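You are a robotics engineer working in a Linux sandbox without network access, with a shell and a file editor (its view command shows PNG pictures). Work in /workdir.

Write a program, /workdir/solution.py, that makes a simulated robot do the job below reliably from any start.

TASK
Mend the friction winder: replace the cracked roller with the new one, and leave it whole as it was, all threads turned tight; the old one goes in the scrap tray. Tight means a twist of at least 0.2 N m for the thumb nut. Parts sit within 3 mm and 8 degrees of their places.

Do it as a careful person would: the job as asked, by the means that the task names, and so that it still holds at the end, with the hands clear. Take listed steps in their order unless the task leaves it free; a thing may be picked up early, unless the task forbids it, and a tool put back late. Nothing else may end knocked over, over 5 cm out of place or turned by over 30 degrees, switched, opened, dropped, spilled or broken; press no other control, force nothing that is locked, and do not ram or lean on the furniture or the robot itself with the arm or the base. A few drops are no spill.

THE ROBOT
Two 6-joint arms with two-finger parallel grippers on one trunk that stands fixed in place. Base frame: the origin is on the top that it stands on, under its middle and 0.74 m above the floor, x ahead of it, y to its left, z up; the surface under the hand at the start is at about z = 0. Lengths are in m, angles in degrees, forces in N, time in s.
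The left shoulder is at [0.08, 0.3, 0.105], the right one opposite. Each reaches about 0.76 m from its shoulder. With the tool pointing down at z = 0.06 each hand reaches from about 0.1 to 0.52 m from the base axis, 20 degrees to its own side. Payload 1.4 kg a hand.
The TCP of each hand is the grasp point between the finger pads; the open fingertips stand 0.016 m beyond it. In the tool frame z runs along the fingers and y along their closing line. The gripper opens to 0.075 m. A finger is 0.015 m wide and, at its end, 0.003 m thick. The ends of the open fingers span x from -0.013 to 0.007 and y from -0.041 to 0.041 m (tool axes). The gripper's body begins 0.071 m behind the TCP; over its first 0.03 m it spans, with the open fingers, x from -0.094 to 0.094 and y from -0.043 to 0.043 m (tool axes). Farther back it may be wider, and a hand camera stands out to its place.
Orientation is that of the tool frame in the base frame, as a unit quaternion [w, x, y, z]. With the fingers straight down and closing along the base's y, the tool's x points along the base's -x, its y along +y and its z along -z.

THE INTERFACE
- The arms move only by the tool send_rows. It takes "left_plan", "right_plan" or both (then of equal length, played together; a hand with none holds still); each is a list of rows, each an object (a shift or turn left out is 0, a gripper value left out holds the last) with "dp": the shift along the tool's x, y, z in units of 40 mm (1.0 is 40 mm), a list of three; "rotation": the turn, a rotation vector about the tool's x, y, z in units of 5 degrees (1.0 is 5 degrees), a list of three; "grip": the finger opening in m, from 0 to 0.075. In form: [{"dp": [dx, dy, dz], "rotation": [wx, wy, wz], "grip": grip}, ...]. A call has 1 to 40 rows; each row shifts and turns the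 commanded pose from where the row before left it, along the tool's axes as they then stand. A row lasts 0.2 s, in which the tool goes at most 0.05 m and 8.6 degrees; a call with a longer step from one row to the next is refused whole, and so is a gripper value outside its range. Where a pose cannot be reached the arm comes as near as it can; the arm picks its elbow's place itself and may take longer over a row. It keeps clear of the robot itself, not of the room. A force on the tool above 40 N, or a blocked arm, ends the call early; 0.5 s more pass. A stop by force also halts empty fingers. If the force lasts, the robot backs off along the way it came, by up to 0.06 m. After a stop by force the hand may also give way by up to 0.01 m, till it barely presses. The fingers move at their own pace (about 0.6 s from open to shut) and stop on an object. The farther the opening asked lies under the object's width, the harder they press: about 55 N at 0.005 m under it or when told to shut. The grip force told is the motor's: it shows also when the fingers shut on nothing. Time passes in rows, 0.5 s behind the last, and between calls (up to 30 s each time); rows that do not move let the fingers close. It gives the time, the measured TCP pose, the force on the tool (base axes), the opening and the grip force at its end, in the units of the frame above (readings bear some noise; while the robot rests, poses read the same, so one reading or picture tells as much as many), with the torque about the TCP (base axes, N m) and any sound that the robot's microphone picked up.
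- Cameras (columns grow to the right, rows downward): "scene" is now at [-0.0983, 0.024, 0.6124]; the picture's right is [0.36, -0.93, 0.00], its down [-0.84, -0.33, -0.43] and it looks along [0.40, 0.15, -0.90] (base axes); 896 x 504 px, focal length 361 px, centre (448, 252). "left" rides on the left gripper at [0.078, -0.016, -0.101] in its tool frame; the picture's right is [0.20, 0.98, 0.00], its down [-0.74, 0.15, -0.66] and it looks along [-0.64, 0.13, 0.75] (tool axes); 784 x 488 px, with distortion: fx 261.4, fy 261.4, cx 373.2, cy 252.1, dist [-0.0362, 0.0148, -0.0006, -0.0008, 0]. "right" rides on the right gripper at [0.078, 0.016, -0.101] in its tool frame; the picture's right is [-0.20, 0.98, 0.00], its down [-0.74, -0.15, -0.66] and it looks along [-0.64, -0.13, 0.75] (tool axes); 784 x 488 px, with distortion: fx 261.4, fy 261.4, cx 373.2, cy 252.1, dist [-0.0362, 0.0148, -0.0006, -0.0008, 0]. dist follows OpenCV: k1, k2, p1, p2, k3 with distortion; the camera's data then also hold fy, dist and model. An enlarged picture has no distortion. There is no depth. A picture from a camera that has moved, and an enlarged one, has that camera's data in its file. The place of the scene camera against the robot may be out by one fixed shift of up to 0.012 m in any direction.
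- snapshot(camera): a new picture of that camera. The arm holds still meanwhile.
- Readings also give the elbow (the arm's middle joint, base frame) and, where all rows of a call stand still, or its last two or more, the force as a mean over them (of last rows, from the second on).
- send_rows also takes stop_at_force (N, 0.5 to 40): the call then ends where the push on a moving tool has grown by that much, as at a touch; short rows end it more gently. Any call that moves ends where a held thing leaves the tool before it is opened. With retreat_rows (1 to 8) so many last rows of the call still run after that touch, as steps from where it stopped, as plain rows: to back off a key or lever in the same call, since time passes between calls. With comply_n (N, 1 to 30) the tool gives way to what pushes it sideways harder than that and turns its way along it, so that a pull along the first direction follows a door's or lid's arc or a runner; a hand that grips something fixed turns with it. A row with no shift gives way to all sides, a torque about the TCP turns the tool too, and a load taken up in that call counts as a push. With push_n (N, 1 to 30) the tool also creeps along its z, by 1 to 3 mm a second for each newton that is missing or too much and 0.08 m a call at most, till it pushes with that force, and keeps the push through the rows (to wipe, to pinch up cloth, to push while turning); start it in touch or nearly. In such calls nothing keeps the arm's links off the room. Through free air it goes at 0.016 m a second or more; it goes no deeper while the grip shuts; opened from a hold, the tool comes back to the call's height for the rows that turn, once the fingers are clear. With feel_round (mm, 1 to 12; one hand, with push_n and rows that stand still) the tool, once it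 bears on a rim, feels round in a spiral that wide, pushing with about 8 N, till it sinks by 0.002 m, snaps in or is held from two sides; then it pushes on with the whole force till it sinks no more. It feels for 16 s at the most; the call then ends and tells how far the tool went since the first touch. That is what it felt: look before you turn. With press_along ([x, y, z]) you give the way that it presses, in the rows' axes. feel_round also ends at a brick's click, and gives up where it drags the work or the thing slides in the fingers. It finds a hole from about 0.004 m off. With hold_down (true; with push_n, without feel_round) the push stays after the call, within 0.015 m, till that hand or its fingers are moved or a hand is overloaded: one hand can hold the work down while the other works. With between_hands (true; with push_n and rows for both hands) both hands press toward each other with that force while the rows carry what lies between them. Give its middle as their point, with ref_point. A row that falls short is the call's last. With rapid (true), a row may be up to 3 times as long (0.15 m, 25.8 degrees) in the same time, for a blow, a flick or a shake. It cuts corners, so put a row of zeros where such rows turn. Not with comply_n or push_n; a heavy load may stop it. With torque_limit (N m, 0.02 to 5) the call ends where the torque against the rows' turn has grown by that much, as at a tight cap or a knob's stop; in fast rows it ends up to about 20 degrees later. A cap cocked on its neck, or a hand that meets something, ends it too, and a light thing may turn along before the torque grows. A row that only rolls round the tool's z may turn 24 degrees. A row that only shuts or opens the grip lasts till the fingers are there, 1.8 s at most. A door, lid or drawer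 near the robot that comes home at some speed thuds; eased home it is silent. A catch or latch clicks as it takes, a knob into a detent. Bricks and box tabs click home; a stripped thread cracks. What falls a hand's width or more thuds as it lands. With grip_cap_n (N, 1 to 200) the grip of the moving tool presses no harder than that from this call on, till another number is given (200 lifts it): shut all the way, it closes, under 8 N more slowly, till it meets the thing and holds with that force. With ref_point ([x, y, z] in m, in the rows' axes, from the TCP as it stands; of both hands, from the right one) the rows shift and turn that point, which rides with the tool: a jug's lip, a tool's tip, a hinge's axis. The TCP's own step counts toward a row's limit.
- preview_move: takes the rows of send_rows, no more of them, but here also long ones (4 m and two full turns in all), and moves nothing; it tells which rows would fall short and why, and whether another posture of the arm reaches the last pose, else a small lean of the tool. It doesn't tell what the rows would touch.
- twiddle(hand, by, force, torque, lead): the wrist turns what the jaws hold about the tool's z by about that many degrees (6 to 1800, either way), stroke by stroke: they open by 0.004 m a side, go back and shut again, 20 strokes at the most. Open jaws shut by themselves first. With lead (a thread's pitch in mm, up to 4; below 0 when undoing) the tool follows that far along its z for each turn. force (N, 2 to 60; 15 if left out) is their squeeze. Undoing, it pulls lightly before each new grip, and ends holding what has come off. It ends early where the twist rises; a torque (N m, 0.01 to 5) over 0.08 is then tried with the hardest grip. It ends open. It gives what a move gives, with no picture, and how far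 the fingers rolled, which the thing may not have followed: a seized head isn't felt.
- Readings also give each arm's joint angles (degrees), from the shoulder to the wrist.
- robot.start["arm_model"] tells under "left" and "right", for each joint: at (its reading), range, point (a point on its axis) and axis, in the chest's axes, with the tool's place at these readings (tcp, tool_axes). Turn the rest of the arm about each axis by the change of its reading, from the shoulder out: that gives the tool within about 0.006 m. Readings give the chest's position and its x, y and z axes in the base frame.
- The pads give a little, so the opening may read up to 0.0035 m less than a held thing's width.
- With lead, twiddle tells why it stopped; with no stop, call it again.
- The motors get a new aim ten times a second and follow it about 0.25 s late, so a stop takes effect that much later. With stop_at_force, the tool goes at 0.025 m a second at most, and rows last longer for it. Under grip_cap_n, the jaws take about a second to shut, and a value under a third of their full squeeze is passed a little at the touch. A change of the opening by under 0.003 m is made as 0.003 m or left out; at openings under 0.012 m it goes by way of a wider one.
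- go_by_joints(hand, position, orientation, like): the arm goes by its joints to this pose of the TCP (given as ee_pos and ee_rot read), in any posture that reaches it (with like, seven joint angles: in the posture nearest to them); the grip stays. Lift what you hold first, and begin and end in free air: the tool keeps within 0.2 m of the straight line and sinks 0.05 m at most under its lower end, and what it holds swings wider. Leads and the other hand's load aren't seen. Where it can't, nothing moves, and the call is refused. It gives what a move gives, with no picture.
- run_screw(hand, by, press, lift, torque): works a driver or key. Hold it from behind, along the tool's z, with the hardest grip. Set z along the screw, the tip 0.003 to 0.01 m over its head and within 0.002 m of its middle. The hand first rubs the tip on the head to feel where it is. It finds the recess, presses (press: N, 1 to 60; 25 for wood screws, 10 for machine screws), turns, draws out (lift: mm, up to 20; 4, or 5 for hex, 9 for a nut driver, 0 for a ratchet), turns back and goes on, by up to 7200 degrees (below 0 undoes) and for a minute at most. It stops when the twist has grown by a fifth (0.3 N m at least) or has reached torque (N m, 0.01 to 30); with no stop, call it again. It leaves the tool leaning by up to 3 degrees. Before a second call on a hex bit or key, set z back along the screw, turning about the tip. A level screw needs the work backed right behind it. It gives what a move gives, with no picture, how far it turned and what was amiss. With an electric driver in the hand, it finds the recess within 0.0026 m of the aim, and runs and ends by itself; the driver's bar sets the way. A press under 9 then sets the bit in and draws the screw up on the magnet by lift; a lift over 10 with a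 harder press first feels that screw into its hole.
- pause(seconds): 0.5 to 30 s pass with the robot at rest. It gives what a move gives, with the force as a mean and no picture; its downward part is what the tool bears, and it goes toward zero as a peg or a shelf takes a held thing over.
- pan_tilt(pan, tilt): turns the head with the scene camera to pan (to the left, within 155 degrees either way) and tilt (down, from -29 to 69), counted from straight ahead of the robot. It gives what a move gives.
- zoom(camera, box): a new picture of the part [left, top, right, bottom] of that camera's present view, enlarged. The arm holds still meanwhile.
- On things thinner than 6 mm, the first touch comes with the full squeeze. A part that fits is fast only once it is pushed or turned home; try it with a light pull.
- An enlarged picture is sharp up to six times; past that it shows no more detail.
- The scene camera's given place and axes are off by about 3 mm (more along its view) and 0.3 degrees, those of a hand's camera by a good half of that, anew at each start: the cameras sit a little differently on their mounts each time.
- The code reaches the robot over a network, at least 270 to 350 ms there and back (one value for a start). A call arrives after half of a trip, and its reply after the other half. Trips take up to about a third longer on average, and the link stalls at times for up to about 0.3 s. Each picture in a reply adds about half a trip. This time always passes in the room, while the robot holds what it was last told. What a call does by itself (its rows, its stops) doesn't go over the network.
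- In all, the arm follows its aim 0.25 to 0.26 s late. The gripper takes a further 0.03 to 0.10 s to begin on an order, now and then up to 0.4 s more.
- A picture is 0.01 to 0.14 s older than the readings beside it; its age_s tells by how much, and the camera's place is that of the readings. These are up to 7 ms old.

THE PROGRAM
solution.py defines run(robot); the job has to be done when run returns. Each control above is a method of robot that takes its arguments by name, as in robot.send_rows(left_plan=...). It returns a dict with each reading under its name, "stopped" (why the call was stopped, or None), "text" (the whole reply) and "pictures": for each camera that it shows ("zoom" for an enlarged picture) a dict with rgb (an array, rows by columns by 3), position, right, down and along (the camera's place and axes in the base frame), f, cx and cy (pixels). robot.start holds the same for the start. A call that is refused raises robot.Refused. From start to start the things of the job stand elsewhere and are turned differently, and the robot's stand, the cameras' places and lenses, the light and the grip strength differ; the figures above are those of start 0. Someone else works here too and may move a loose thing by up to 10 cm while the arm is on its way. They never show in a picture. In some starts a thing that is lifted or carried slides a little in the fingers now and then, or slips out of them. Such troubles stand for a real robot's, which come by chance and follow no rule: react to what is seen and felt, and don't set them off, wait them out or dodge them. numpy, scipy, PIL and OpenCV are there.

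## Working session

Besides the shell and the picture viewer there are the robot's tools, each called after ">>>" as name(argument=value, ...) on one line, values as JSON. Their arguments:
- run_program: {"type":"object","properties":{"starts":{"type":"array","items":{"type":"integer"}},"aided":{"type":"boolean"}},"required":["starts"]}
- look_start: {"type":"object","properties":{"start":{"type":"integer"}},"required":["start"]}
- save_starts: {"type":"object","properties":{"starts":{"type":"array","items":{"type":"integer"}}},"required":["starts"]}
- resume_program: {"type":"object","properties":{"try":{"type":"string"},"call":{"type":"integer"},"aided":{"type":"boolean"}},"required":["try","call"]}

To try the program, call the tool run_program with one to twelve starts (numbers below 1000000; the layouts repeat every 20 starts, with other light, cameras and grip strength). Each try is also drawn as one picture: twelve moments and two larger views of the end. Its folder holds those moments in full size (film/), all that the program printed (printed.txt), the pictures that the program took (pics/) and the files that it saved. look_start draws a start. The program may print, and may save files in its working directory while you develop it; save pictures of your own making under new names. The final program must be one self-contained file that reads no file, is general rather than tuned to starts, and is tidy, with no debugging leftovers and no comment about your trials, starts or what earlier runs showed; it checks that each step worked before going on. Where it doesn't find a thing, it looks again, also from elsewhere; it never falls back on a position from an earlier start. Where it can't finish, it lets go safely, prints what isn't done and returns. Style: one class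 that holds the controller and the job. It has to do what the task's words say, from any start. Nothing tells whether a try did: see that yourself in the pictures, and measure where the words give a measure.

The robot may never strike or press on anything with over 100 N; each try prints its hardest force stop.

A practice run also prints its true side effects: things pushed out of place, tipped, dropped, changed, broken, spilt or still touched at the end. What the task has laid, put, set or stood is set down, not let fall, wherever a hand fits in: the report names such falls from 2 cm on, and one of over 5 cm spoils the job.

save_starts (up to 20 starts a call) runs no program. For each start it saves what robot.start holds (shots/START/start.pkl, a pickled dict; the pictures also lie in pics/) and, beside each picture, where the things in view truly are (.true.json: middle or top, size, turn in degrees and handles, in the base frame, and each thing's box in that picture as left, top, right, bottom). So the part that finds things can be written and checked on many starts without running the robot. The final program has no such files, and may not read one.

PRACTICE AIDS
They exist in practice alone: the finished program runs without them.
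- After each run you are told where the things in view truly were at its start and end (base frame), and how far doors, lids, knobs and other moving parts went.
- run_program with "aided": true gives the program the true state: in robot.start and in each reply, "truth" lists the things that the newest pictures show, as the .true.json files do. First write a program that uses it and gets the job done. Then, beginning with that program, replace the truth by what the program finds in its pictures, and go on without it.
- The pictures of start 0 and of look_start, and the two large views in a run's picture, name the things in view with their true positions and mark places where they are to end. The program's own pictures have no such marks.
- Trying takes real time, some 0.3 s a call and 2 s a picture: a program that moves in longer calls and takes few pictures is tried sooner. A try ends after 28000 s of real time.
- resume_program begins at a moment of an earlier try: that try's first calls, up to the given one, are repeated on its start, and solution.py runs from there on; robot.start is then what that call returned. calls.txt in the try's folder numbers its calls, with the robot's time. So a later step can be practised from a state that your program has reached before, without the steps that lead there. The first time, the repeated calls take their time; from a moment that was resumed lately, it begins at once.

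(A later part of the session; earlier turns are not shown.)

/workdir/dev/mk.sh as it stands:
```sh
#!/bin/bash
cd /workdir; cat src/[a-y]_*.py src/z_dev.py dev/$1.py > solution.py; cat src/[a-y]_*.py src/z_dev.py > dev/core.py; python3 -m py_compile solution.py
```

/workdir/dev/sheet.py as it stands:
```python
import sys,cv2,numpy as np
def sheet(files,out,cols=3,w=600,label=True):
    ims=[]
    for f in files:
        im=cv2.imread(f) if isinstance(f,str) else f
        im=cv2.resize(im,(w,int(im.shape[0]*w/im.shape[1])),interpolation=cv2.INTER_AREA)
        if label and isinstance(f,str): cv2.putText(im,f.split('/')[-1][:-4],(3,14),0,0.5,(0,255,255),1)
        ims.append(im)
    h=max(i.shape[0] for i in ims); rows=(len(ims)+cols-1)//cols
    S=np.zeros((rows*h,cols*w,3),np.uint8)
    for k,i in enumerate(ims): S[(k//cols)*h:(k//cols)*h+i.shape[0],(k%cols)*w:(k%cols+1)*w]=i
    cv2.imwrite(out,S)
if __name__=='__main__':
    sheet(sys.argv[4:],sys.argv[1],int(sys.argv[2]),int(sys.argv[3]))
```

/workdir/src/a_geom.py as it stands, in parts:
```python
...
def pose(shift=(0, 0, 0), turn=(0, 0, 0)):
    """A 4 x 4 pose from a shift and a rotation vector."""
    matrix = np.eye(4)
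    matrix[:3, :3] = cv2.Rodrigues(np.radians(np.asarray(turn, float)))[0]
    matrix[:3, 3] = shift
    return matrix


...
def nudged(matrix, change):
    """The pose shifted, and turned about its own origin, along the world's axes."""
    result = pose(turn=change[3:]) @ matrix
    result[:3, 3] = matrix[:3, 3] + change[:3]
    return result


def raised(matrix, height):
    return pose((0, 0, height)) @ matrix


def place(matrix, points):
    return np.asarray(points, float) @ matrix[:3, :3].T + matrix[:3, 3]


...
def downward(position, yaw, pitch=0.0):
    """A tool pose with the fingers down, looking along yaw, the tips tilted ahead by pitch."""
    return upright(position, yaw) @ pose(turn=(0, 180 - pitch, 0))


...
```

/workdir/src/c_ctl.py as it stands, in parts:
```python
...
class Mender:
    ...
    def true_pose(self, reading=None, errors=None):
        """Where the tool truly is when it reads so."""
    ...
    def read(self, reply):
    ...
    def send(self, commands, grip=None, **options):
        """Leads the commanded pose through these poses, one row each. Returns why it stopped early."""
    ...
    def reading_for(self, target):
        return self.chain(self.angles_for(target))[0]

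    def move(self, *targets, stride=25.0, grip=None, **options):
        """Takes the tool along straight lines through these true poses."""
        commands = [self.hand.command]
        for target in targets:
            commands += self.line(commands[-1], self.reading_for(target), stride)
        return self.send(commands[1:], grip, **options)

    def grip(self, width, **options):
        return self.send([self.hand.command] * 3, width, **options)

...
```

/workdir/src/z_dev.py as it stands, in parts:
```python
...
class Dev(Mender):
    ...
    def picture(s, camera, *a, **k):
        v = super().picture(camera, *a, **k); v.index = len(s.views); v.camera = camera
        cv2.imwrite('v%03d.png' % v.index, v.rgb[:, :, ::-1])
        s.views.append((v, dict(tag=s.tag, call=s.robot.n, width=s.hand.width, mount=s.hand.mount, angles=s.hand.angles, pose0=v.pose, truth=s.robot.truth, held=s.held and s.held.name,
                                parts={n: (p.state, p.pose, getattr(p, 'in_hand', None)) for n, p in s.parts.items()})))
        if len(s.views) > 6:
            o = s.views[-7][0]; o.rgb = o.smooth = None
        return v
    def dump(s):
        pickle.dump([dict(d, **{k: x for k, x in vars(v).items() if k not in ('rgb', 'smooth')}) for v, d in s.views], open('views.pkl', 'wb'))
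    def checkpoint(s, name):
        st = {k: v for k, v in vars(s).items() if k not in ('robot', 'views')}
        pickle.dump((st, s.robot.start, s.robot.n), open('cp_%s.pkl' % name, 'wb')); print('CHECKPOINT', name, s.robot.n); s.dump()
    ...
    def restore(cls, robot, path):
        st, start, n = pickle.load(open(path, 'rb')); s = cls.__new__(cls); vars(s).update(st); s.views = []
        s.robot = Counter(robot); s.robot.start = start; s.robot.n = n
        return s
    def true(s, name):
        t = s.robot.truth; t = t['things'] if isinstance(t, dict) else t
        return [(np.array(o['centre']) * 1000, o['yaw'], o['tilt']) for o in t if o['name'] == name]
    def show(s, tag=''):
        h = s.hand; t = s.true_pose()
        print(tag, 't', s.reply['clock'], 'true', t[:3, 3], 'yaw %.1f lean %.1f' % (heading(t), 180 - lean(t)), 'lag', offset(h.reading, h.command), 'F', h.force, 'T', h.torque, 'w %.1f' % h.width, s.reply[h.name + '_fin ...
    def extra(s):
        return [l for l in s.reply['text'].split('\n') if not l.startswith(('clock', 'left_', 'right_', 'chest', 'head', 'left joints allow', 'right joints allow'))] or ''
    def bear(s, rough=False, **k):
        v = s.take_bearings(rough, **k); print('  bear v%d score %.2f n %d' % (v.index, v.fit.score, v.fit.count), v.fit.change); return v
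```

View /workdir/pics/s.png

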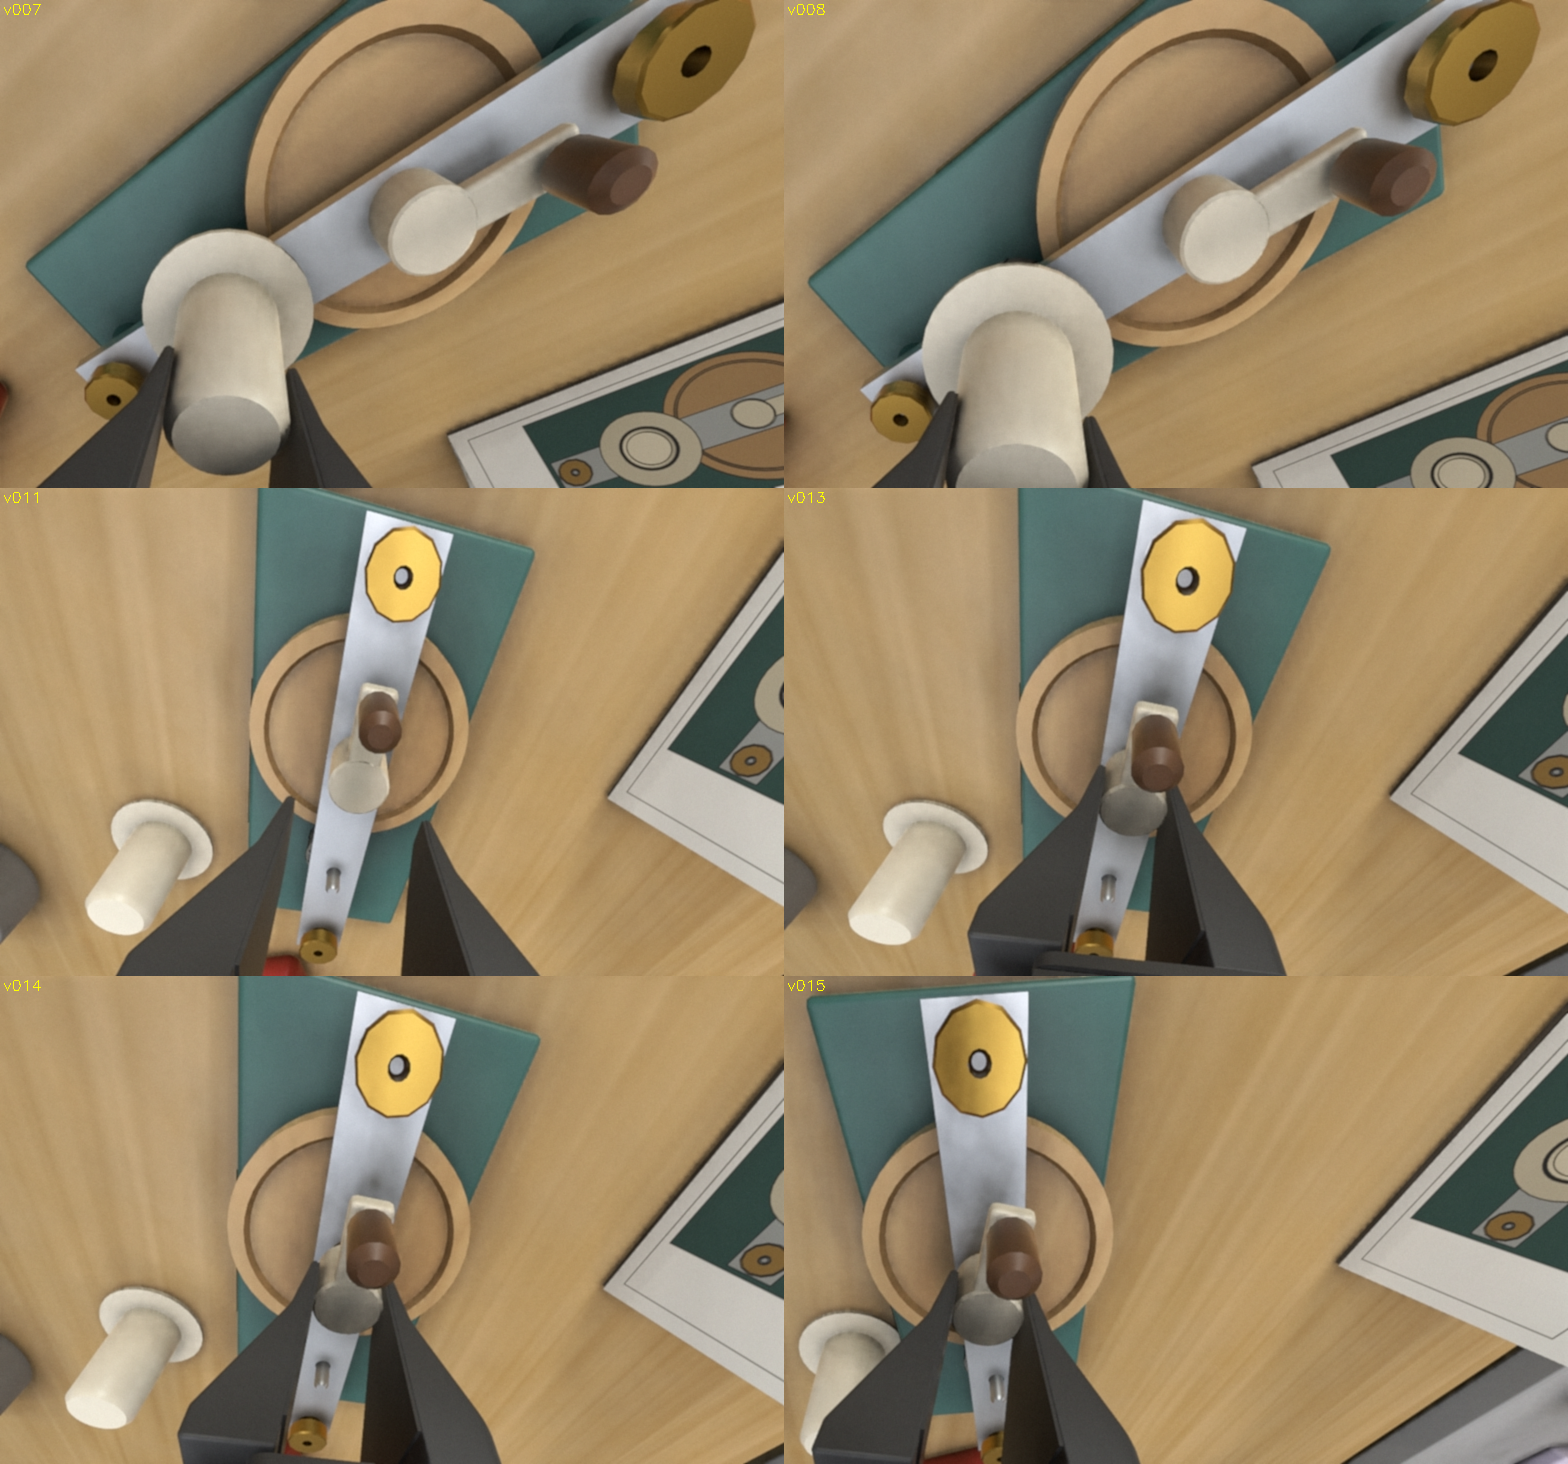

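```bash
cd /workdir; python3 - <<'EOF'
s=open('src/z_dev.py').read()
s=s.replace("s.reply['stopped'] or '', s.extra())","s.extra())")
open('src/z_dev.py','w').write(s)
EOF
cat > dev/x2.py <<'EOF'
def run(robot):
    m=Dev.restore(robot,'/workdir/runs/008_start0/cp_cal.pkl')
    try: body(m)
    finally: m.dump()
def body(m):
    W=lambda *p: place(m.winder,p)
    def take(name,z,yaw,w,hover,y=0,steps=(10,15,20,25,30)):
        p=m.parts[name]; g=downward(place(p.pose,(0,y,z)),yaw)
        m.move(raised(g,hover),grip=w); m.bear(); m.move(raised(g,5),stride=10); m.move(g,stride=3)
        m.grip(0); m.show('gripped')
        p.in_hand=inv(m.true_pose())@p.pose; p.state='held'; m.held=p
        for i in steps:
            m.move(raised(g,i),stride=3); m.show('lift %d'%i)
            if 'pop' in m.reply['text']: m.move(raised(g,28)); return True
    def park(xy,yaw,h):
        p=m.held; t=m.true_pose(); g=downward((*xy,t[2,3]),yaw); m.move(g)
        z=(g@p.in_hand)[2,3]; g=raised(g,-z)
        m.move(raised(g,6),stride=12); m.move(raised(g,-2),stride=2)
        m.grip(m.hand.width+20); p.pose=g@p.in_hand; p.state='loose'; m.held=None
        m.move(raised(g,h),stride=15); m.bear(); print(p.pose[:3,3], m.true('yarn cone'), m.true('winder crank'))
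    take('cone',62,-45,62,40); park((150,40),-60,80)
    m.move(downward(W(0,30,140),-90))
    if not take('crank',24,-90,46,45,steps=range(20,60,3)): m.bear(); print(m.true('winder base')); return
    m.bear(); park((150,130),-90,80)
    m.checkpoint('open')
    m.move(downward(W(0,-5,110),-90),grip=50); m.bear()
    m.picture('left',[W(0,30,66),W(15,15,48),W(-15,45,48)])
    g=downward(W(0,-5,52),-90); m.move(g,stride=8); m.grip(0); m.show('bar')
    for i in(10,15,20,25,30,35):
        m.move(raised(g,i),stride=3); m.show('lift %d'%i)
        if m.true_pose()[2,3]>56: break
    m.move(g,stride=3); m.show('down'); m.bear()
    for i in (3,6,9,12,15,18):
        m.move(pose((i,0,0))@g,stride=3); m.show('push %d'%i)
        if m.true_pose()[0,3]>g[0,3]+3: break
    m.move(g,stride=3)
    for i in (2,4,6,8,10):
        m.move(nudged(g,np.array([0,0,0,0,0,i])),stride=3); m.show('turn %d'%i)
    m.bear(True); print(m.true('winder base'))
EOF
dev/mk.sh x2
```

```text
(no output)
```

>>> resume_program(try="runs/008_start0", call=9, aided=true)

```text
start 0: the program ran to its end; ended at 94 s after 57 calls; force stops 0; side effects: winder bridge is still touched; picture: runs/009_start0/film.png
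truly, at the start (base frame, m): drive wheel middle [0.27, 0.17, 0.04], turned -90.0 degrees; new roller middle [0.205, 0.355, 0.015], turned -102.0 degrees; bridge bar middle [0.27, 0.14, 0.044], turned -90.0 degrees; thumb nut middle [0.27, 0.242, 0.056], turned -90.0 degrees; thumb nut middle [0.27, 0.038, 0.056], turned -90.0 degrees; winder crank middle [0.27, 0.184, 0.077], turned -90.0 degrees; yarn cone middle [0.27, 0.096, 0.086], turned -90.0 degrees; winder scrap top [0.236, -0.122, 0.004], turned -67.0 degrees; yellow t-shirt middle [0.428, -0.386, 0.032], its own corners (two of the hem, then the upper outer ends) [[0.349, -0.39, 0.001], [0.421, -0.382, 0.001], [0.477, -0.484, 0.001], [0.373, -0.309, 0.001]], the middle of its top edge [0.512, -0.408, 0.005], 20% lying open; leaflet middle [0.53, 0.368, 0.133], turned -90.0 degrees; winder base middle [0.27, 0.14, 0.032], turned -90.0 degrees; spares tray middle [0.205, 0.355, 0.006], turned -102.0 degrees; scrap tray middle [0.236, -0.122, 0.014], turned -67.0 degrees
truly, at the end (base frame, m): drive wheel middle [0.268, 0.169, 0.04], turned -90.0 degrees; new roller middle [0.205, 0.355, 0.015], turned -102.0 degrees; bridge bar middle [0.268, 0.139, 0.044], turned -90.0 degrees; thumb nut middle [0.268, 0.241, 0.056], turned -90.0 degrees; thumb nut middle [0.268, 0.037, 0.056], turned -90.0 degrees; winder crank middle [0.151, 0.165, 0.022], turned -91.0 degrees; yarn cone middle [0.151, 0.04, 0.037], turned -105.0 degrees; cracked roller middle [0.268, 0.095, 0.025], turned -90.0 degrees; winder scrap top [0.236, -0.122, 0.004], turned -67.0 degrees; winder base middle [0.268, 0.139, 0.032], turned -90.0 degrees; yellow t-shirt middle [0.428, -0.386, 0.032], its own corners (two of the hem,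 then the upper outer ends) [[0.349, -0.39, 0.001], [0.421, -0.382, 0.001], [0.477, -0.484, 0.001], [0.373, -0.309, 0.001]], the middle of its top edge [0.512, -0.408, 0.005], 20% lying open; spares tray middle [0.205, 0.355, 0.006], turned -102.0 degrees; scrap tray middle [0.236, -0.122, 0.014], turned -67.0 degrees; leaflet middle [0.53, 0.368, 0.133], turned -90.0 degrees
2  55.07] yaw -90.1 lean 0.1 lag [ 0.55 -0.85 11.89 -0.08 -0.13  0.13] F [ -1.3   3.4 -11.2] T [ 0.16 -0.22 -0.01] w 29.4 55.0 
lift 20 t 75.5 true [269.56 135.82  55.27] yaw -90.1 lean 0.2 lag [ 0.61 -0.85 16.68 -0.16 -0.05  0.13] F [ -3.    4.4 -14.1] T [-0.02 -0.28  0.04] w 29.4 54.8 
lift 25 t 76.7 true [268.85 134.8   56.81] yaw -90.2 lean 0.9 lag [ 1.38  0.14 20.17 -0.31 -0.86  0.21] F [ -2.9   4.6 -19. ] T [ 0.14 -0.27 -0.04] w 29.4 55.3 
down t 79.4 true [269.09 134.03  54.4 ] yaw -90.0 lean 0.6 lag [ 0.87  0.96 -2.37 -0.07 -0.61 -0.03] F [ 1.3 -4.2  5. ] T [ 0.27 -0.23 -0.06] w 29.4 55.1 
  bear v7 score 0.86 n 783 [-1.87 -1.24  0.25 -0.24 -0.13  0.08]
push 3 t 81.2 true [270.28 135.84  54.52] yaw -90.0 lean 0.8 lag [ 2.65 -0.89 -2.47 -0.23 -0.76  0.04] F [-0.1 -1.   3.4] T [-0.03 -0.21  0.  ] w 29.4 55.1 
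push 6 t 82.2 true [270.39 135.94  54.51] yaw -90.0 lean 0.8 lag [ 5.53 -0.99 -2.48 -0.22 -0.75  0.04] F [-2.4 -1.7  3.3] T [ 0.02 -0.28  0.03] w 29.4 55.2 
push 9 t 83.3 true [270.69 136.03  54.43] yaw -89.9 lean 0.9 lag [ 8.22 -1.1  -2.39 -0.27 -0.83 -0.12] F [-5.3  0.7  0.5] T [-0.1  -0.79 -0.04] w 29.4 55.4 
push 12 t 84.3 true [271.09 136.21  54.45] yaw -89.8 lean 1.2 lag [10.8  -1.3  -2.4  -0.25 -1.14 -0.12] F [-7.7  0.9  1.9] T [-0.06 -0.8   0.02] w 29.4 54.4 
push 15 t 85.4 true [271.69 136.48  54.6 ] yaw -89.8 lean 1.8 lag [13.19 -1.61 -2.51 -0.31 -1.71 -0.13] F [-7.3 -0.9  1.6] T [-0.03 -0.82 -0.07] w 29.4 54.9 
push 18 t 86.4 true [272.39 136.58  55.16] yaw -89.8 lean 2.2 lag [15.47 -1.72 -3.02 -0.28 -2.19 -0.13] F [-11.4   1.5   0.3] T [ 0.07 -0.78 -0.06] w 29.4 55.2 
turn 2 t 89.5 true [269.49 135.04  54.35] yaw -89.9 lean 0.8 lag [ 0.39 -0.13 -2.31  0.19 -0.76  1.89] F [1.8 0.8 3.3] T [-0.08  0.47 -0.22] w 29.4 55.3 
turn 4 t 90.6 true [269.59 135.34  54.36] yaw -89.9 lean 0.8 lag [ 0.22 -0.48 -2.37  0.15 -0.77  3.89] F [4.2 0.4 2.2] T [-0.06  0.43 -0.54] w 29.4 55.2 
turn 6 t 91.6 true [270.01 135.86  54.14] yaw -89.1 lean 0.6 lag [-0.25 -1.03 -2.23 -0.22 -0.63  5.07] F [1.2 1.6 0.1] T [-0.12  0.36 -0.74] w 29.4 54.9 
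turn 8 t 92.7 true [270.13 135.98  54.17] yaw -88.6 lean 0.6 lag [-0.42 -1.19 -2.29 -0.1  -0.63  6.59] F [-0.1  0.5  1. ] T [-0.03  0.18 -0.97] w 29.4 55.1 
turn 10 t 93.7 true [270.17 136.    54.07] yaw -88.0 lean 0.4 lag [-0.49 -1.24 -2.25 -0.32 -0.5   8.02] F [-1.3  1.7  0.8] T [-0.09  0.05 -1.2 ] w 29.4 54.9 
  bear v8 score 0.87 n 779 [ 0.06  0.09  0.28 -0.03  0.08 -0.45]
[(array([268., 139.,  32.]), -90.0, 0)]
```

```bash
cd /workdir; d=$(ls -d runs/* | tail -1); head -c 3200 $d/printed.txt
```

```text
  bear v0 score 0.83 n 1366 [-0.13  0.11 -0.16  0.01 -0.12  0.04]
gripped t 21.5 true [270.51  96.8  110.91] yaw -45.1 lean 0.4 lag [-0.49 -0.32  0.11  0.27 -0.32  0.06] F [ 1.1 -1.8  1.8] T [ 0.02  0.09 -0.06] w 36.5 55.3 
lift 10 t 23.1 true [269.19  97.28 111.83] yaw -45.2 lean 0.4 lag [ 0.8  -0.7   9.21  0.12 -0.38  0.17] F [-1.8  4.2 -9.6] T [-0.05  0.17  0.  ] w 36.5 55.3 
lift 15 t 24.3 true [269.41  97.18 112.04] yaw -45.1 lean 1.1 lag [ 0.6  -0.54 14.01 -0.49 -1.    0.15] F [ -3.    4.  -11.1] T [-0.16 -0.07 -0.01] w 36.5 55.5 
lift 20 t 25.6 true [270.83  97.52 117.44] yaw -44.9 lean 1.5 lag [-0.81 -0.88 13.61 -0.72 -1.28 -0.06] F [-2.7  2.8 -4.5] T [-0.14 -0.12  0.03] w 36.5 55.2 ['heard: pop']
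  bear v1 score 0.80 n 1239 [-0.19 -0.01  0.13 -0.23  0.01 -0.28]
[149.83  40.06   0.  ] [(array([151.,  40.,  37.]), -105.0, 0)] [(array([270., 184.,  77.]), -90.0, 0)]
  bear v2 score 0.89 n 1448 [ 1.07  0.5   0.52 -0.05 -0.04  0.01]
gripped t 46.6 true [269.61 170.32  75.44] yaw -90.1 lean 0.1 lag [ 0.39 -0.33 -1.42  0.11 -0.07  0.1 ] F [ 0.6 -1.2  0.6] T [ 0.02  0.02 -0.03] w 25.1 55.2 
lift 20 t 48.9 true [269.3  170.55  85.65] yaw -90.2 lean 0.6 lag [ 0.75 -0.55  8.36 -0.2  -0.56  0.17] F [-0.6  2.8 -7.1] T [0.02 0.   0.01] w 25.1 55.3 
lift 23 t 50.0 true [269.41 170.95  85.75] yaw -90.2 lean 0.6 lag [ 0.68 -0.94 11.26 -0.2  -0.56  0.17] F [-2.7  2.6 -9.7] T [ 0.06 -0.07 -0.01] w 25.1 55.4 
lift 26 t 51.0 true [269.6  170.94  86.06] yaw -90.2 lean 0.7 lag [ 0.5  -0.93 13.95 -0.2  -0.72  0.25] F [ -2.9   2.9 -12.9] T [ 0.12 -0.14  0.02] w 25.1 54.9 
lift 29 t 52.1 true [274.04 167.33  99.76] yaw -90.3 lean 0.5 lag [-3.97  2.68  3.25  0.52  0.02  0.27] F [ 1.1 -1.4 -0.3] T [-0.04 -0.04 -0.02] w 25.1 55.1 ['heard: pop']
  bear v3 score 0.89 n 994 [ 0.45 -0.43 -0.04  0.02  0.05 -0.03]
  bear v4 score 0.82 n 1077 [-0.37 -0.72 -0.2  -0.08 -0.07  0.08]
[150.42 129.73  -0.  ] [(array([151.,  40.,  37.]), -105.0, 0)] [(array([151., 165.,  22.]), -91.0, 34)]
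CHECKPOINT open 42
  bear v5 score 0.91 n 1118 [ 0.83  0.82 -0.18  0.19 -0.11 -0.09]
bar t 71.3 true [270.61 135.22  54.35] yaw -90.0 lean 0.2 lag [-0.63 -0.24 -2.37  0.08  0.2  -0.02] F [ 0.7 -1.2  3.1] T [-0.04 -0.04  0.03] w 29.4 55.0 
lift 10 t 73.0 true [269.49 135.53  54.76] yaw -90.1 lean 0.2 lag [ 0.59 -0.54  7.21 -0.08 -0.13  0.13] F [-1.8  2.7 -6.3] T [-0.12 -0.2   0.03] w 29.4 54.8 
lift 15 t 74.2 true [269.57 135.82  55.07] yaw -90.1 lean 0.1 lag [ 0.55 -0.85 11.89 -0.08 -0.13  0.13] F [ -1.3   3.4 -11.2] T [ 0.16 -0.22 -0.01] w 29.4 55.0 
lift 20 t 75.5 true [269.56 135.82  55.27] yaw -90.1 lean 0.2 lag [ 0.61 -0.85 16.68 -0.16 -0.05  0.13] F [ -3.    4.4 -14.1] T [-0.02 -0.28  0.04] w 29.4 54.8 
lift 25 t 76.7 true [268.85 134.8   56.81] yaw -90.2 lean 0.9 lag [ 1.38  0.14 20.17 -0.31 -0.86  0.21] F [ -2.9   4.6 -19. ] T [ 0.14 -0.27 -0.04] w 29.4 55.3 
down t 79.4 true [269.09 134.03  54.4 ] yaw -90.0 lean 0.6 lag [ 0.87  0.96 -2.37 -0.07 -0.61 -0.03] F [ 1.3 -4.2  5. ] T [ 0.27 -0.23 -0.06] w 29.4 55.1 
  bear v7 score 0.86 n 783 [-1.87 -1.24  0.25 -0.24 -0.13  0.08]
push 3 t 81.2 true [270.28 135.84  54.52] yaw -90.0 lean 0.8 lag [ 2.65 -0.89 -2.47 -0.23 -0.76  0.04] F [-0.
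```

```bash
cd /workdir/runs/009_start0; python3 ../../dev/sheet.py /workdir/pics/s.png 2 784 v003.png v004.png v005.png v006.png
```

```text
(no output)
```

View /workdir/pics/s.png

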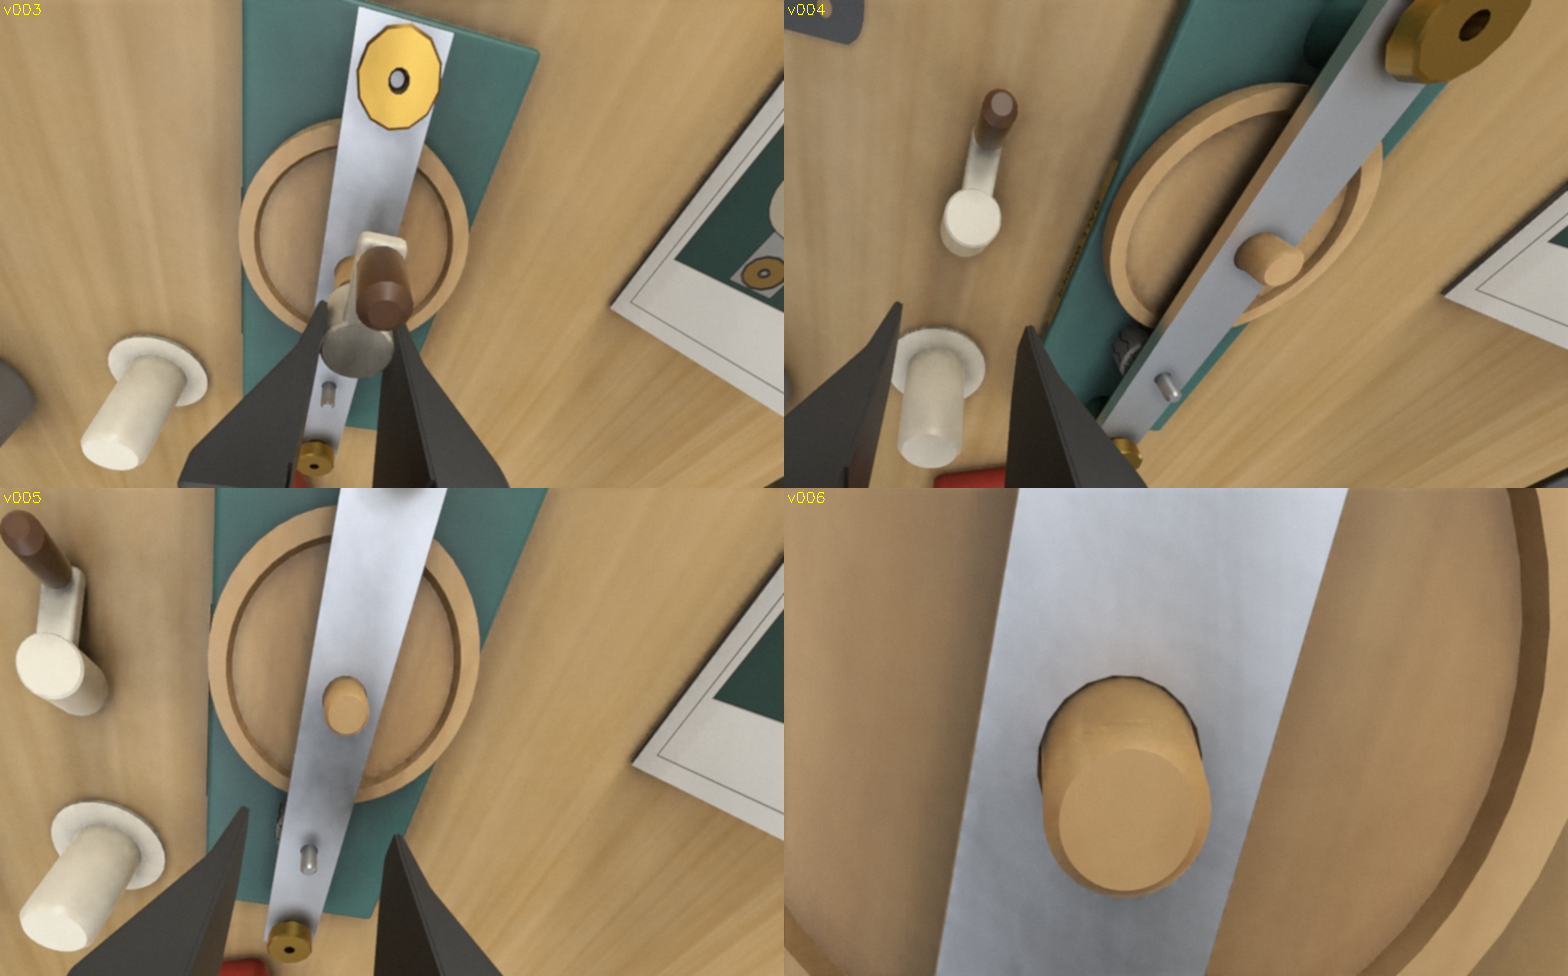

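```bash
cd /workdir; cat > dev/x3.py <<'EOF'
def run(robot):
    m=Dev.restore(robot,'/workdir/runs/009_start0/cp_open.pkl')
    try: body(m)
    finally: m.dump()
def body(m):
    W=lambda *p: place(m.winder,p)
    p=m.parts['crank-end nut']
    g=downward(place(p.pose,(0,0,19)),-30)
    m.move(downward(W(0,102,110),-30),grip=40); m.bear(); m.move(raised(g,8)); m.move(raised(g,-1.5),stride=3); m.bear(); m.show('at')
    for i in range(6):
        r=m.read(m.robot.twiddle(hand='left',by=-360,force=20,lead=-1.0)); m.hand.command=m.hand.reading; m.show('tw')
        m.bear(); print(m.true('thumb nut'))
        if m.hand.width<27: break
    m.move(raised(m.true_pose(),20),stride=3); m.show('up'); m.bear(); print(m.true('thumb nut'))
EOF
dev/mk.sh x3
```

```text
(no output)
```

>>> resume_program(try="runs/009_start0", call=42, aided=true)

```text
start 0: the program ran to its end; ended at 322 s after 17 calls; force stops 0; side effects: winder bridge is still touched; picture: runs/010_start0/film.png
truly, at the start (base frame, m): drive wheel middle [0.27, 0.17, 0.04], turned -90.0 degrees; new roller middle [0.205, 0.355, 0.015], turned -102.0 degrees; bridge bar middle [0.27, 0.14, 0.044], turned -90.0 degrees; thumb nut middle [0.27, 0.242, 0.056], turned -90.0 degrees; thumb nut middle [0.27, 0.038, 0.056], turned -90.0 degrees; winder crank middle [0.27, 0.184, 0.077], turned -90.0 degrees; yarn cone middle [0.27, 0.096, 0.086], turned -90.0 degrees; winder scrap top [0.236, -0.122, 0.004], turned -67.0 degrees; yellow t-shirt middle [0.428, -0.386, 0.032], its own corners (two of the hem, then the upper outer ends) [[0.349, -0.39, 0.001], [0.421, -0.382, 0.001], [0.477, -0.484, 0.001], [0.373, -0.309, 0.001]], the middle of its top edge [0.512, -0.408,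 0.005], 20% lying open; leaflet middle [0.53, 0.368, 0.133], turned -90.0 degrees; winder base middle [0.27, 0.14, 0.032], turned -90.0 degrees; spares tray middle [0.205, 0.355, 0.006], turned -102.0 degrees; scrap tray middle [0.236, -0.122, 0.014], turned -67.0 degrees
truly, at the end (base frame, m): drive wheel middle [0.27, 0.17, 0.04], turned -90.0 degrees; new roller middle [0.205, 0.355, 0.015], turned -102.0 degrees; bridge bar middle [0.271, 0.14, 0.044], turned -90.0 degrees; thumb nut middle [0.27, 0.242, 0.056], turned -36.0 degrees; thumb nut middle [0.27, 0.038, 0.056], turned -90.0 degrees; winder crank middle [0.151, 0.165, 0.022], turned -91.0 degrees; yarn cone middle [0.151, 0.04, 0.037], turned -105.0 degrees; cracked roller middle [0.27, 0.096, 0.025], turned -90.0 degrees; winder scrap top [0.236, -0.122, 0.004], turned -67.0 degrees; spares tray middle [0.205, 0.355, 0.006], turned -102.0 degrees; winder base middle [0.27, 0.14, 0.032], turned -90.0 degrees; yellow t-shirt middle [0.428, -0.386, 0.032], its own corners (two of the hem, then the upper outer ends) [[0.349, -0.39, 0.001], [0.421, -0.382, 0.001], [0.477, -0.484, 0.001], [0.373, -0.309, 0.001]], the middle of its top edge [0.512, -0.408, 0.005], 20% lying open; scrap tray middle [0.236, -0.122, 0.014], turned -67.0 degrees; leaflet middle [0.53, 0.368, 0.133], turned -90.0 degrees
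  bear v0 score 0.85 n 1384 [-0.29  1.3   0.03  0.12  0.06 -0.18]
  bear v1 score 0.82 n 1287 [-0.22 -0.5   0.26  0.06  0.01  0.07]
at t 70.3 true [269.94 242.64  67.6 ] yaw -30.2 lean 0.3 lag [ 0.08 -0.13 -1.86  0.1   0.21  0.24] F [0.2 0.1 0.7] T [ 0.   -0.01 -0.02] w 40.0 0.1 
tw t 137.8 true [270.33 243.47  64.19] yaw 88.9 lean 0.5 lag [ 0.  0.  0.  0. -0.  0.] F [ 0.3 -0.4  0.1] T [-0.01  0.02 -0.01] w 74.5 0.1 ['fingers rolled: -69.0', 'strokes: 4']
  bear v2 score 0.87 n 642 [-0.28 -1.    0.71 -0.12  0.25 -0.03]
[(array([270., 242.,  56.]), -36.0, 0), (array([270.,  38.,  56.]), -90.0, 0)]
tw t 210.9 true [268.09 245.36  57.9 ] yaw 110.0 lean 0.8 lag [ 0.  0.  0.  0. -0. -0.] F [ 0.9  0.3 -0.2] T [ 0.   -0.01 -0.05] w 74.8 0.0 ['fingers rolled: -3.0', 'strokes: 3']
  bear v3 score 0.83 n 688 [-0.4   0.41  0.25  0.44  0.35 -0.25]
[(array([270., 242.,  56.]), -36.0, 0), (array([270.,  38.,  56.]), -90.0, 0)]
tw t 279.0 true [279.91 250.47  32.39] yaw 112.3 lean 2.6 lag [ 0.  0.  0. -0. -0.  0.] F [-0.6  1.4  3.1] T [-0.07  0.09 -0.07] w 74.8 0.0 ['fingers rolled: -3.0', 'strokes: 3']
  bear v4 score 0.79 n 663 [ 1.31  0.35  0.66 -0.65 -0.65  0.61]
[(array([270., 242.,  56.]), -36.0, 0), (array([270.,  38.,  56.]), -90.0, 0)]
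tw t 310.9 true [268.36 258.79  31.24] yaw 115.6 lean 1.3 lag [ 0.  0.  0.  0. -0.  0.] F [ 0.5 -0.4  0.6] T [ 0.03  0.   -0.01] w 75.1 0.0 ['stopped: the force on the tool changed by as much as was asked; the commanded pose is now the measured one', 'fingers rolled: 0.0', 'strokes: 0']
  bear v5 score 0.76 n 603 [ 0.28 -0.77 -0.59 -0.11 -0.21 -0.04]
[(array([270., 242.,  56.]), -36.0, 0), (array([270.,  38.,  56.]), -90.0, 0)]
tw t 318.8 true [257.03 265.53  31.33] yaw 115.8 lean 2.4 lag [ 0.  0.  0. -0.  0. -0.] F [-1.8  2.9  4. ] T [0.06 0.08 0.03] w 0.0 0.0 ['fingers rolled: 0.0', 'strokes: 0', 'stopped: the jaws are shut, and hold nothing']
  bear v6 score 0.77 n 523 [ 1.01 -0.6  -0.04 -0.21  0.04  0.23]
[(array([270., 242.,  56.]), -36.0, 0), (array([270.,  38.,  56.]), -90.0, 0)]
up t 321.7 true [260.99 265.56  45.15] yaw 115.8 lean 1.7 lag [-4.86  0.74  6.22  0.42  0.68  0.16] F [-0.8  0.4 -0.5] T [ 0.13 -0.01  0.02] w 0.0 0.0 
  bear v7 score 0.81 n 556 [ 0.1  -0.6  -0.19 -0.16 -0.08 -0.01]
[(array([270., 242.,  56.]), -36.0, 0), (array([270.,  38.,  56.]), -90.0, 0)]
```

```bash
cd /workdir; cat > dev/x3.py <<'EOF'
def run(robot):
    m=Dev.restore(robot,'/workdir/runs/009_start0/cp_open.pkl')
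    try: body(m)
    finally: m.dump()
def body(m):
    W=lambda *p: place(m.winder,p)
    p=m.parts['crank-end nut']; p.state='loose'
    a,b=-110,70
    z=67.
    def G(yaw,z): return downward((*p.pose[:2,3],z),yaw)
    def arc(y0,y1,z0,z1,**k):
        n=int(np.ceil(abs(y1-y0)/8))
        return m.send([m.reading_for(G(y0+(y1-y0)*i/n,z0+(z1-z0)*i/n)) for i in range(1,n+1)],**k)
    m.move(G(a,110),grip=40); m.bear(); m.move(G(a,z+8)); m.move(G(a,z-1.5),stride=3); m.bear(); m.show('at')
    for i in range(24):
        m.grip(0,grip_cap_n=40); m.show('grip'); z0=m.true_pose()[2,3]
        if i==0:
            for k in range(4): arc(a+5*k,a+5*k+5,z0,z0); m.show('  t')
            arc(a+20,b,z0,z0+1)
        else: arc(a,b,z0,z0+1)
        m.show('turned'); z1=m.true_pose()[2,3]
        m.move(G(b,z1+7),stride=3); m.show('pull')
        if m.true_pose()[2,3]>z1+2.5: break
        m.move(G(b,z1),stride=4); m.grip(40); z=z+(z1-z0)
        if i%2==0: m.bear(); print(m.true('thumb nut'))
        arc(b,a,z,z)
    m.move(raised(m.true_pose(),20),stride=3); m.show('up'); m.bear(); print(m.true('thumb nut'))
    m.picture('left',[W(0,102,90),W(18,84,48),W(-18,120,48)])
    m.checkpoint('nut')
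EOF
dev/mk.sh x3
```

```text
(no output)
```

>>> resume_program(try="runs/009_start0", call=42, aided=true)

```text
start 0: the program ran to its end; ended at 302 s after 93 calls; force stops 0; side effects: winder nut is still touched; picture: runs/011_start0/film.png
truly, at the start (base frame, m): drive wheel middle [0.27, 0.17, 0.04], turned -90.0 degrees; new roller middle [0.205, 0.355, 0.015], turned -102.0 degrees; bridge bar middle [0.27, 0.14, 0.044], turned -90.0 degrees; thumb nut middle [0.27, 0.242, 0.056], turned -90.0 degrees; thumb nut middle [0.27, 0.038, 0.056], turned -90.0 degrees; winder crank middle [0.27, 0.184, 0.077], turned -90.0 degrees; yarn cone middle [0.27, 0.096, 0.086], turned -90.0 degrees; winder scrap top [0.236, -0.122, 0.004], turned -67.0 degrees; yellow t-shirt middle [0.428, -0.386, 0.032], its own corners (two of the hem, then the upper outer ends) [[0.349, -0.39, 0.001], [0.421, -0.382, 0.001], [0.477, -0.484, 0.001], [0.373, -0.309, 0.001]], the middle of its top edge [0.512, -0.408, 0.005], 20% lying open; leaflet middle [0.53, 0.368, 0.133], turned -90.0 degrees; winder base middle [0.27, 0.14, 0.032], turned -90.0 degrees; spares tray middle [0.205, 0.355, 0.006], turned -102.0 degrees; scrap tray middle [0.236, -0.122, 0.014], turned -67.0 degrees
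truly, at the end (base frame, m): drive wheel middle [0.269, 0.171, 0.04], turned -90.0 degrees; new roller middle [0.205, 0.355, 0.015], turned -102.0 degrees; bridge bar middle [0.269, 0.14, 0.044], turned -90.0 degrees; thumb nut middle [0.264, 0.249, 0.083], turned 85.0 degrees; thumb nut middle [0.27, 0.038, 0.056], turned -89.0 degrees; winder crank middle [0.151, 0.165, 0.022], turned -91.0 degrees; yarn cone middle [0.151, 0.04, 0.037], turned -105.0 degrees; cracked roller middle [0.27, 0.097, 0.025], turned -89.0 degrees; winder scrap top [0.236, -0.122, 0.004], turned -67.0 degrees; winder base middle [0.269, 0.14, 0.032], turned -90.0 degrees; yellow t-shirt middle [0.428, -0.386, 0.032], its own corners (two of the hem, then the upper outer ends) [[0.349, -0.39, 0.001], [0.421, -0.382, 0.001], [0.477, -0.484, 0.001], [0.373, -0.309, 0.001]], the middle of its top edge [0.512, -0.408, 0.005], 20% lying open; spares tray middle [0.205, 0.355, 0.006], turned -102.0 degrees; scrap tray middle [0.236, -0.122, 0.014], turned -67.0 degrees; leaflet middle [0.53, 0.368, 0.133], turned -90.0 degrees
 0.05 -0.05 -0.03] w 24.6 32.7 
  bear v6 score 0.92 n 573 [ 0.23  0.4  -0.28  0.13 -0.01 -0.04]
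[(array([269., 242.,  60.]), 84.0, 0), (array([270.,  38.,  56.]), -90.0, 0)]
grip t 238.0 true [270.63 243.3   71.01] yaw -109.9 lean 0.8 lag [-0.59 -1.33  0.45  0.34  0.67 -0.1 ] F [ 1.2 -0.2  0.6] T [0.01 0.17 0.02] w 24.6 32.7 
turned t 243.4 true [268.26 239.19  71.66] yaw 69.4 lean 1.3 lag [ 1.85  2.84  0.46  1.26 -0.36  0.62] F [ 1.  -1.2  0.3] T [-0.06 -0.23 -0.12] w 24.6 33.1 
pull t 244.9 true [267.39 239.38  71.88] yaw 69.4 lean 1.4 lag [ 2.86  2.7   6.88  1.3  -0.62  0.62] F [-0.7 -2.4 -2.2] T [ 0.   -0.13 -0.04] w 24.6 32.5 
grip t 255.6 true [270.53 243.59  71.63] yaw -109.7 lean 0.7 lag [-0.48 -1.63  0.49  0.41  0.58 -0.26] F [ 1.   0.8 -0.6] T [-0.06  0.03  0.02] w 24.6 32.5 
turned t 261.1 true [268.4  239.48  71.86] yaw 69.5 lean 1.6 lag [ 1.76  2.55  0.87  1.54 -0.16  0.53] F [ 4.  -3.3  2.4] T [ 0.15  0.34 -0.04] w 24.6 32.8 
pull t 262.5 true [267.38 239.37  72.49] yaw 69.5 lean 1.6 lag [ 2.86  2.7   6.48  1.49 -0.48  0.53] F [-0.1 -2.5 -5. ] T [-0.1  -0.03 -0.02] w 24.6 32.7 
  bear v7 score 0.92 n 502 [ 0.63  0.29  0.2   0.15  0.1  -0.09]
[(array([269., 242.,  61.]), 84.0, 0), (array([270.,  38.,  56.]), -90.0, 0)]
grip t 274.1 true [271.   243.7   71.51] yaw -110.0 lean 0.9 lag [-0.94 -1.74  0.84  0.44  0.7  -0.05] F [ 0.6 -1.2  0. ] T [-0.01 -0.05  0.01] w 24.6 32.3 
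turned t 279.6 true [268.8  240.38  72.18] yaw 69.2 lean 1.4 lag [ 1.35  1.67  0.4   1.35 -0.06  0.83] F [ 2.  -2.6  0.8] T [ 0.05 -0.15 -0.1 ] w 24.6 32.4 
pull t 281.1 true [267.67 240.33  72.31] yaw 69.5 lean 1.4 lag [ 2.57  1.72  6.95  1.42 -0.15  0.51] F [ 0.  -2.4 -3.8] T [-0.08 -0.02 -0.06] w 24.6 32.5 
grip t 291.9 true [270.39 243.11  72.41] yaw -109.8 lean 0.8 lag [-0.33 -1.14  0.61  0.51  0.61 -0.21] F [ 1.4 -1.   1. ] T [ 0.01  0.02 -0.06] w 24.6 32.9 
turned t 297.4 true [268.35 240.74  73.28] yaw 69.8 lean 1.2 lag [1.77 1.27 0.2  1.22 0.13 0.26] F [ 0.8 -0.2  0.5] T [-0.06  0.01 -0.06] w 24.6 33.1 
pull t 298.8 true [266.37 242.95  77.3 ] yaw 69.8 lean 0.7 lag [ 3.79 -0.97  3.04  0.57 -0.34  0.25] F [-1.7  0.7 -3.9] T [-0.09 -0.1  -0.05] w 24.6 32.8 
up t 300.9 true [263.32 245.62  93.6 ] yaw 70.1 lean 0.8 lag [ 3.16 -2.73  3.75  0.04 -0.25 -0.32] F [-0.3  0.4 -0.7] T [-0.01 -0.01 -0.01] w 24.6 32.8 
  bear v8 score 0.92 n 593 [ 0.    1.17 -0.08  0.1   0.11 -0.23]
[(array([264., 249.,  83.]), 85.0, 2), (array([270.,  38.,  56.]), -89.0, 0)]
CHECKPOINT nut 135
```

```bash
cd /workdir; d=$(ls -d runs/* | tail -1); head -c 2500 $d/printed.txt
```

```text
  bear v0 score 0.88 n 862 [ 1.07  0.44  0.96 -0.02 -0.12 -0.11]
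  bear v1 score 0.79 n 611 [-0.3   0.26  0.06 -0.05  0.08  0.01]
at t 69.8 true [270.13 243.21  67.64] yaw -110.2 lean 0.2 lag [-0.3  -0.9  -2.09  0.11  0.22  0.18] F [-0.4 -1.5  0.3] T [ 0.   -0.01 -0.02] w 40.0 0.1 
grip t 72.5 true [270.11 242.14  66.62] yaw -110.3 lean 0.3 lag [-0.3   0.2  -1.09  0.2   0.28  0.34] F [-0.7  0.3  0.2] T [ 0.08  0.1  -0.01] w 24.6 32.9 
  t t 73.6 true [270.25 242.54  66.59] yaw -106.1 lean 0.4 lag [-0.31 -0.59  0.02  0.17  0.34  1.06] F [-1.4  1.1  1. ] T [ 0.04  0.22 -0.15] w 24.6 32.1 
  t t 74.6 true [270.23 243.26  66.75] yaw -100.9 lean 0.3 lag [-0.28 -1.32 -0.17 -0.14  0.25  0.85] F [-1.8  1.7  0.7] T [-0.05  0.04 -0.09] w 24.6 32.3 
  t t 75.7 true [270.31 243.05  66.82] yaw -95.7 lean 0.4 lag [-0.34 -1.06 -0.28 -0.2   0.37  0.74] F [-1.1  2.2 -0.2] T [ 0.    0.15 -0.06] w 24.6 32.1 
  t t 76.7 true [270.18 243.57  66.76] yaw -90.8 lean 0.2 lag [-0.2  -1.62 -0.19 -0.1   0.16  0.79] F [-0.6  0.3  0.2] T [ 0.08  0.15 -0.04] w 24.6 32.0 
turned t 81.6 true [269.55 241.92  67.41] yaw 69.1 lean 0.2 lag [ 0.5   0.09  0.25  0.17 -0.17  0.88] F [ 2.7 -1.4  2.2] T [ 0.11  0.01 -0.04] w 24.6 31.4 
pull t 83.1 true [268.47 242.31  67.71] yaw 69.3 lean 0.4 lag [ 1.72 -0.27  6.72  0.06 -0.39  0.72] F [-1.6 -0.9 -5.1] T [-0.1  -0.06 -0.07] w 24.6 31.7 
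  bear v2 score 0.92 n 510 [-1.92  0.29 -0.11  0.19  0.34  0.01]
[(array([270., 242.,  56.]), 85.0, 0), (array([270.,  38.,  56.]), -90.0, 0)]
grip t 94.5 true [270.59 242.13  67.42] yaw -110.0 lean 0.5 lag [-0.56 -0.15  0.37  0.31  0.4  -0.  ] F [0.1 0.7 0.7] T [-0.08 -0.03  0.01] w 24.6 32.9 
turned t 100.0 true [269.06 240.88  67.64] yaw 69.0 lean 0.8 lag [ 1.06  1.18  0.85  0.56 -0.54  1.03] F [ 0.1 -1.7  0.3] T [-0.08 -0.24 -0.08] w 24.6 32.2 
pull t 101.5 true [268.25 240.96  68.05] yaw 69.1 lean 0.9 lag [ 1.93  1.13  6.66  0.53 -0.7   0.87] F [-0.2 -1.9 -0.6] T [ 0.08 -0.07 -0.07] w 24.6 33.0 
grip t 112.2 true [270.78 243.01  67.94] yaw -110.0 lean 0.3 lag [-0.76 -1.05  0.08  0.12  0.26 -0.01] F [ 1.7 -0.5  1.5] T [0.03 0.18 0.04] w 24.3 32.6 
turned t 117.6 true [268.65 240.24  68.15] yaw 69.1 lean 1.1 lag [ 1.46  1.78  0.86  0.88 -0.59  0.87] F [-3.1 -0.8  0.1] T [-0.05 -0.26 -0.11] w 24.3 33.0 
pull t 119.1 true [267.67 240.24  68.89] yaw 69.3 lean 1.2 lag [ 2.54  1.83  6.37  0.83 -0.91  0.71] F [-2.6 -1.7 -4.9] T [-0.06 -0.23 -0.08] w 24.3 33.1 
  bear v3 score 0.93 n 584 [-0.41  0.44  0.07  0.14 -0.06 -
```

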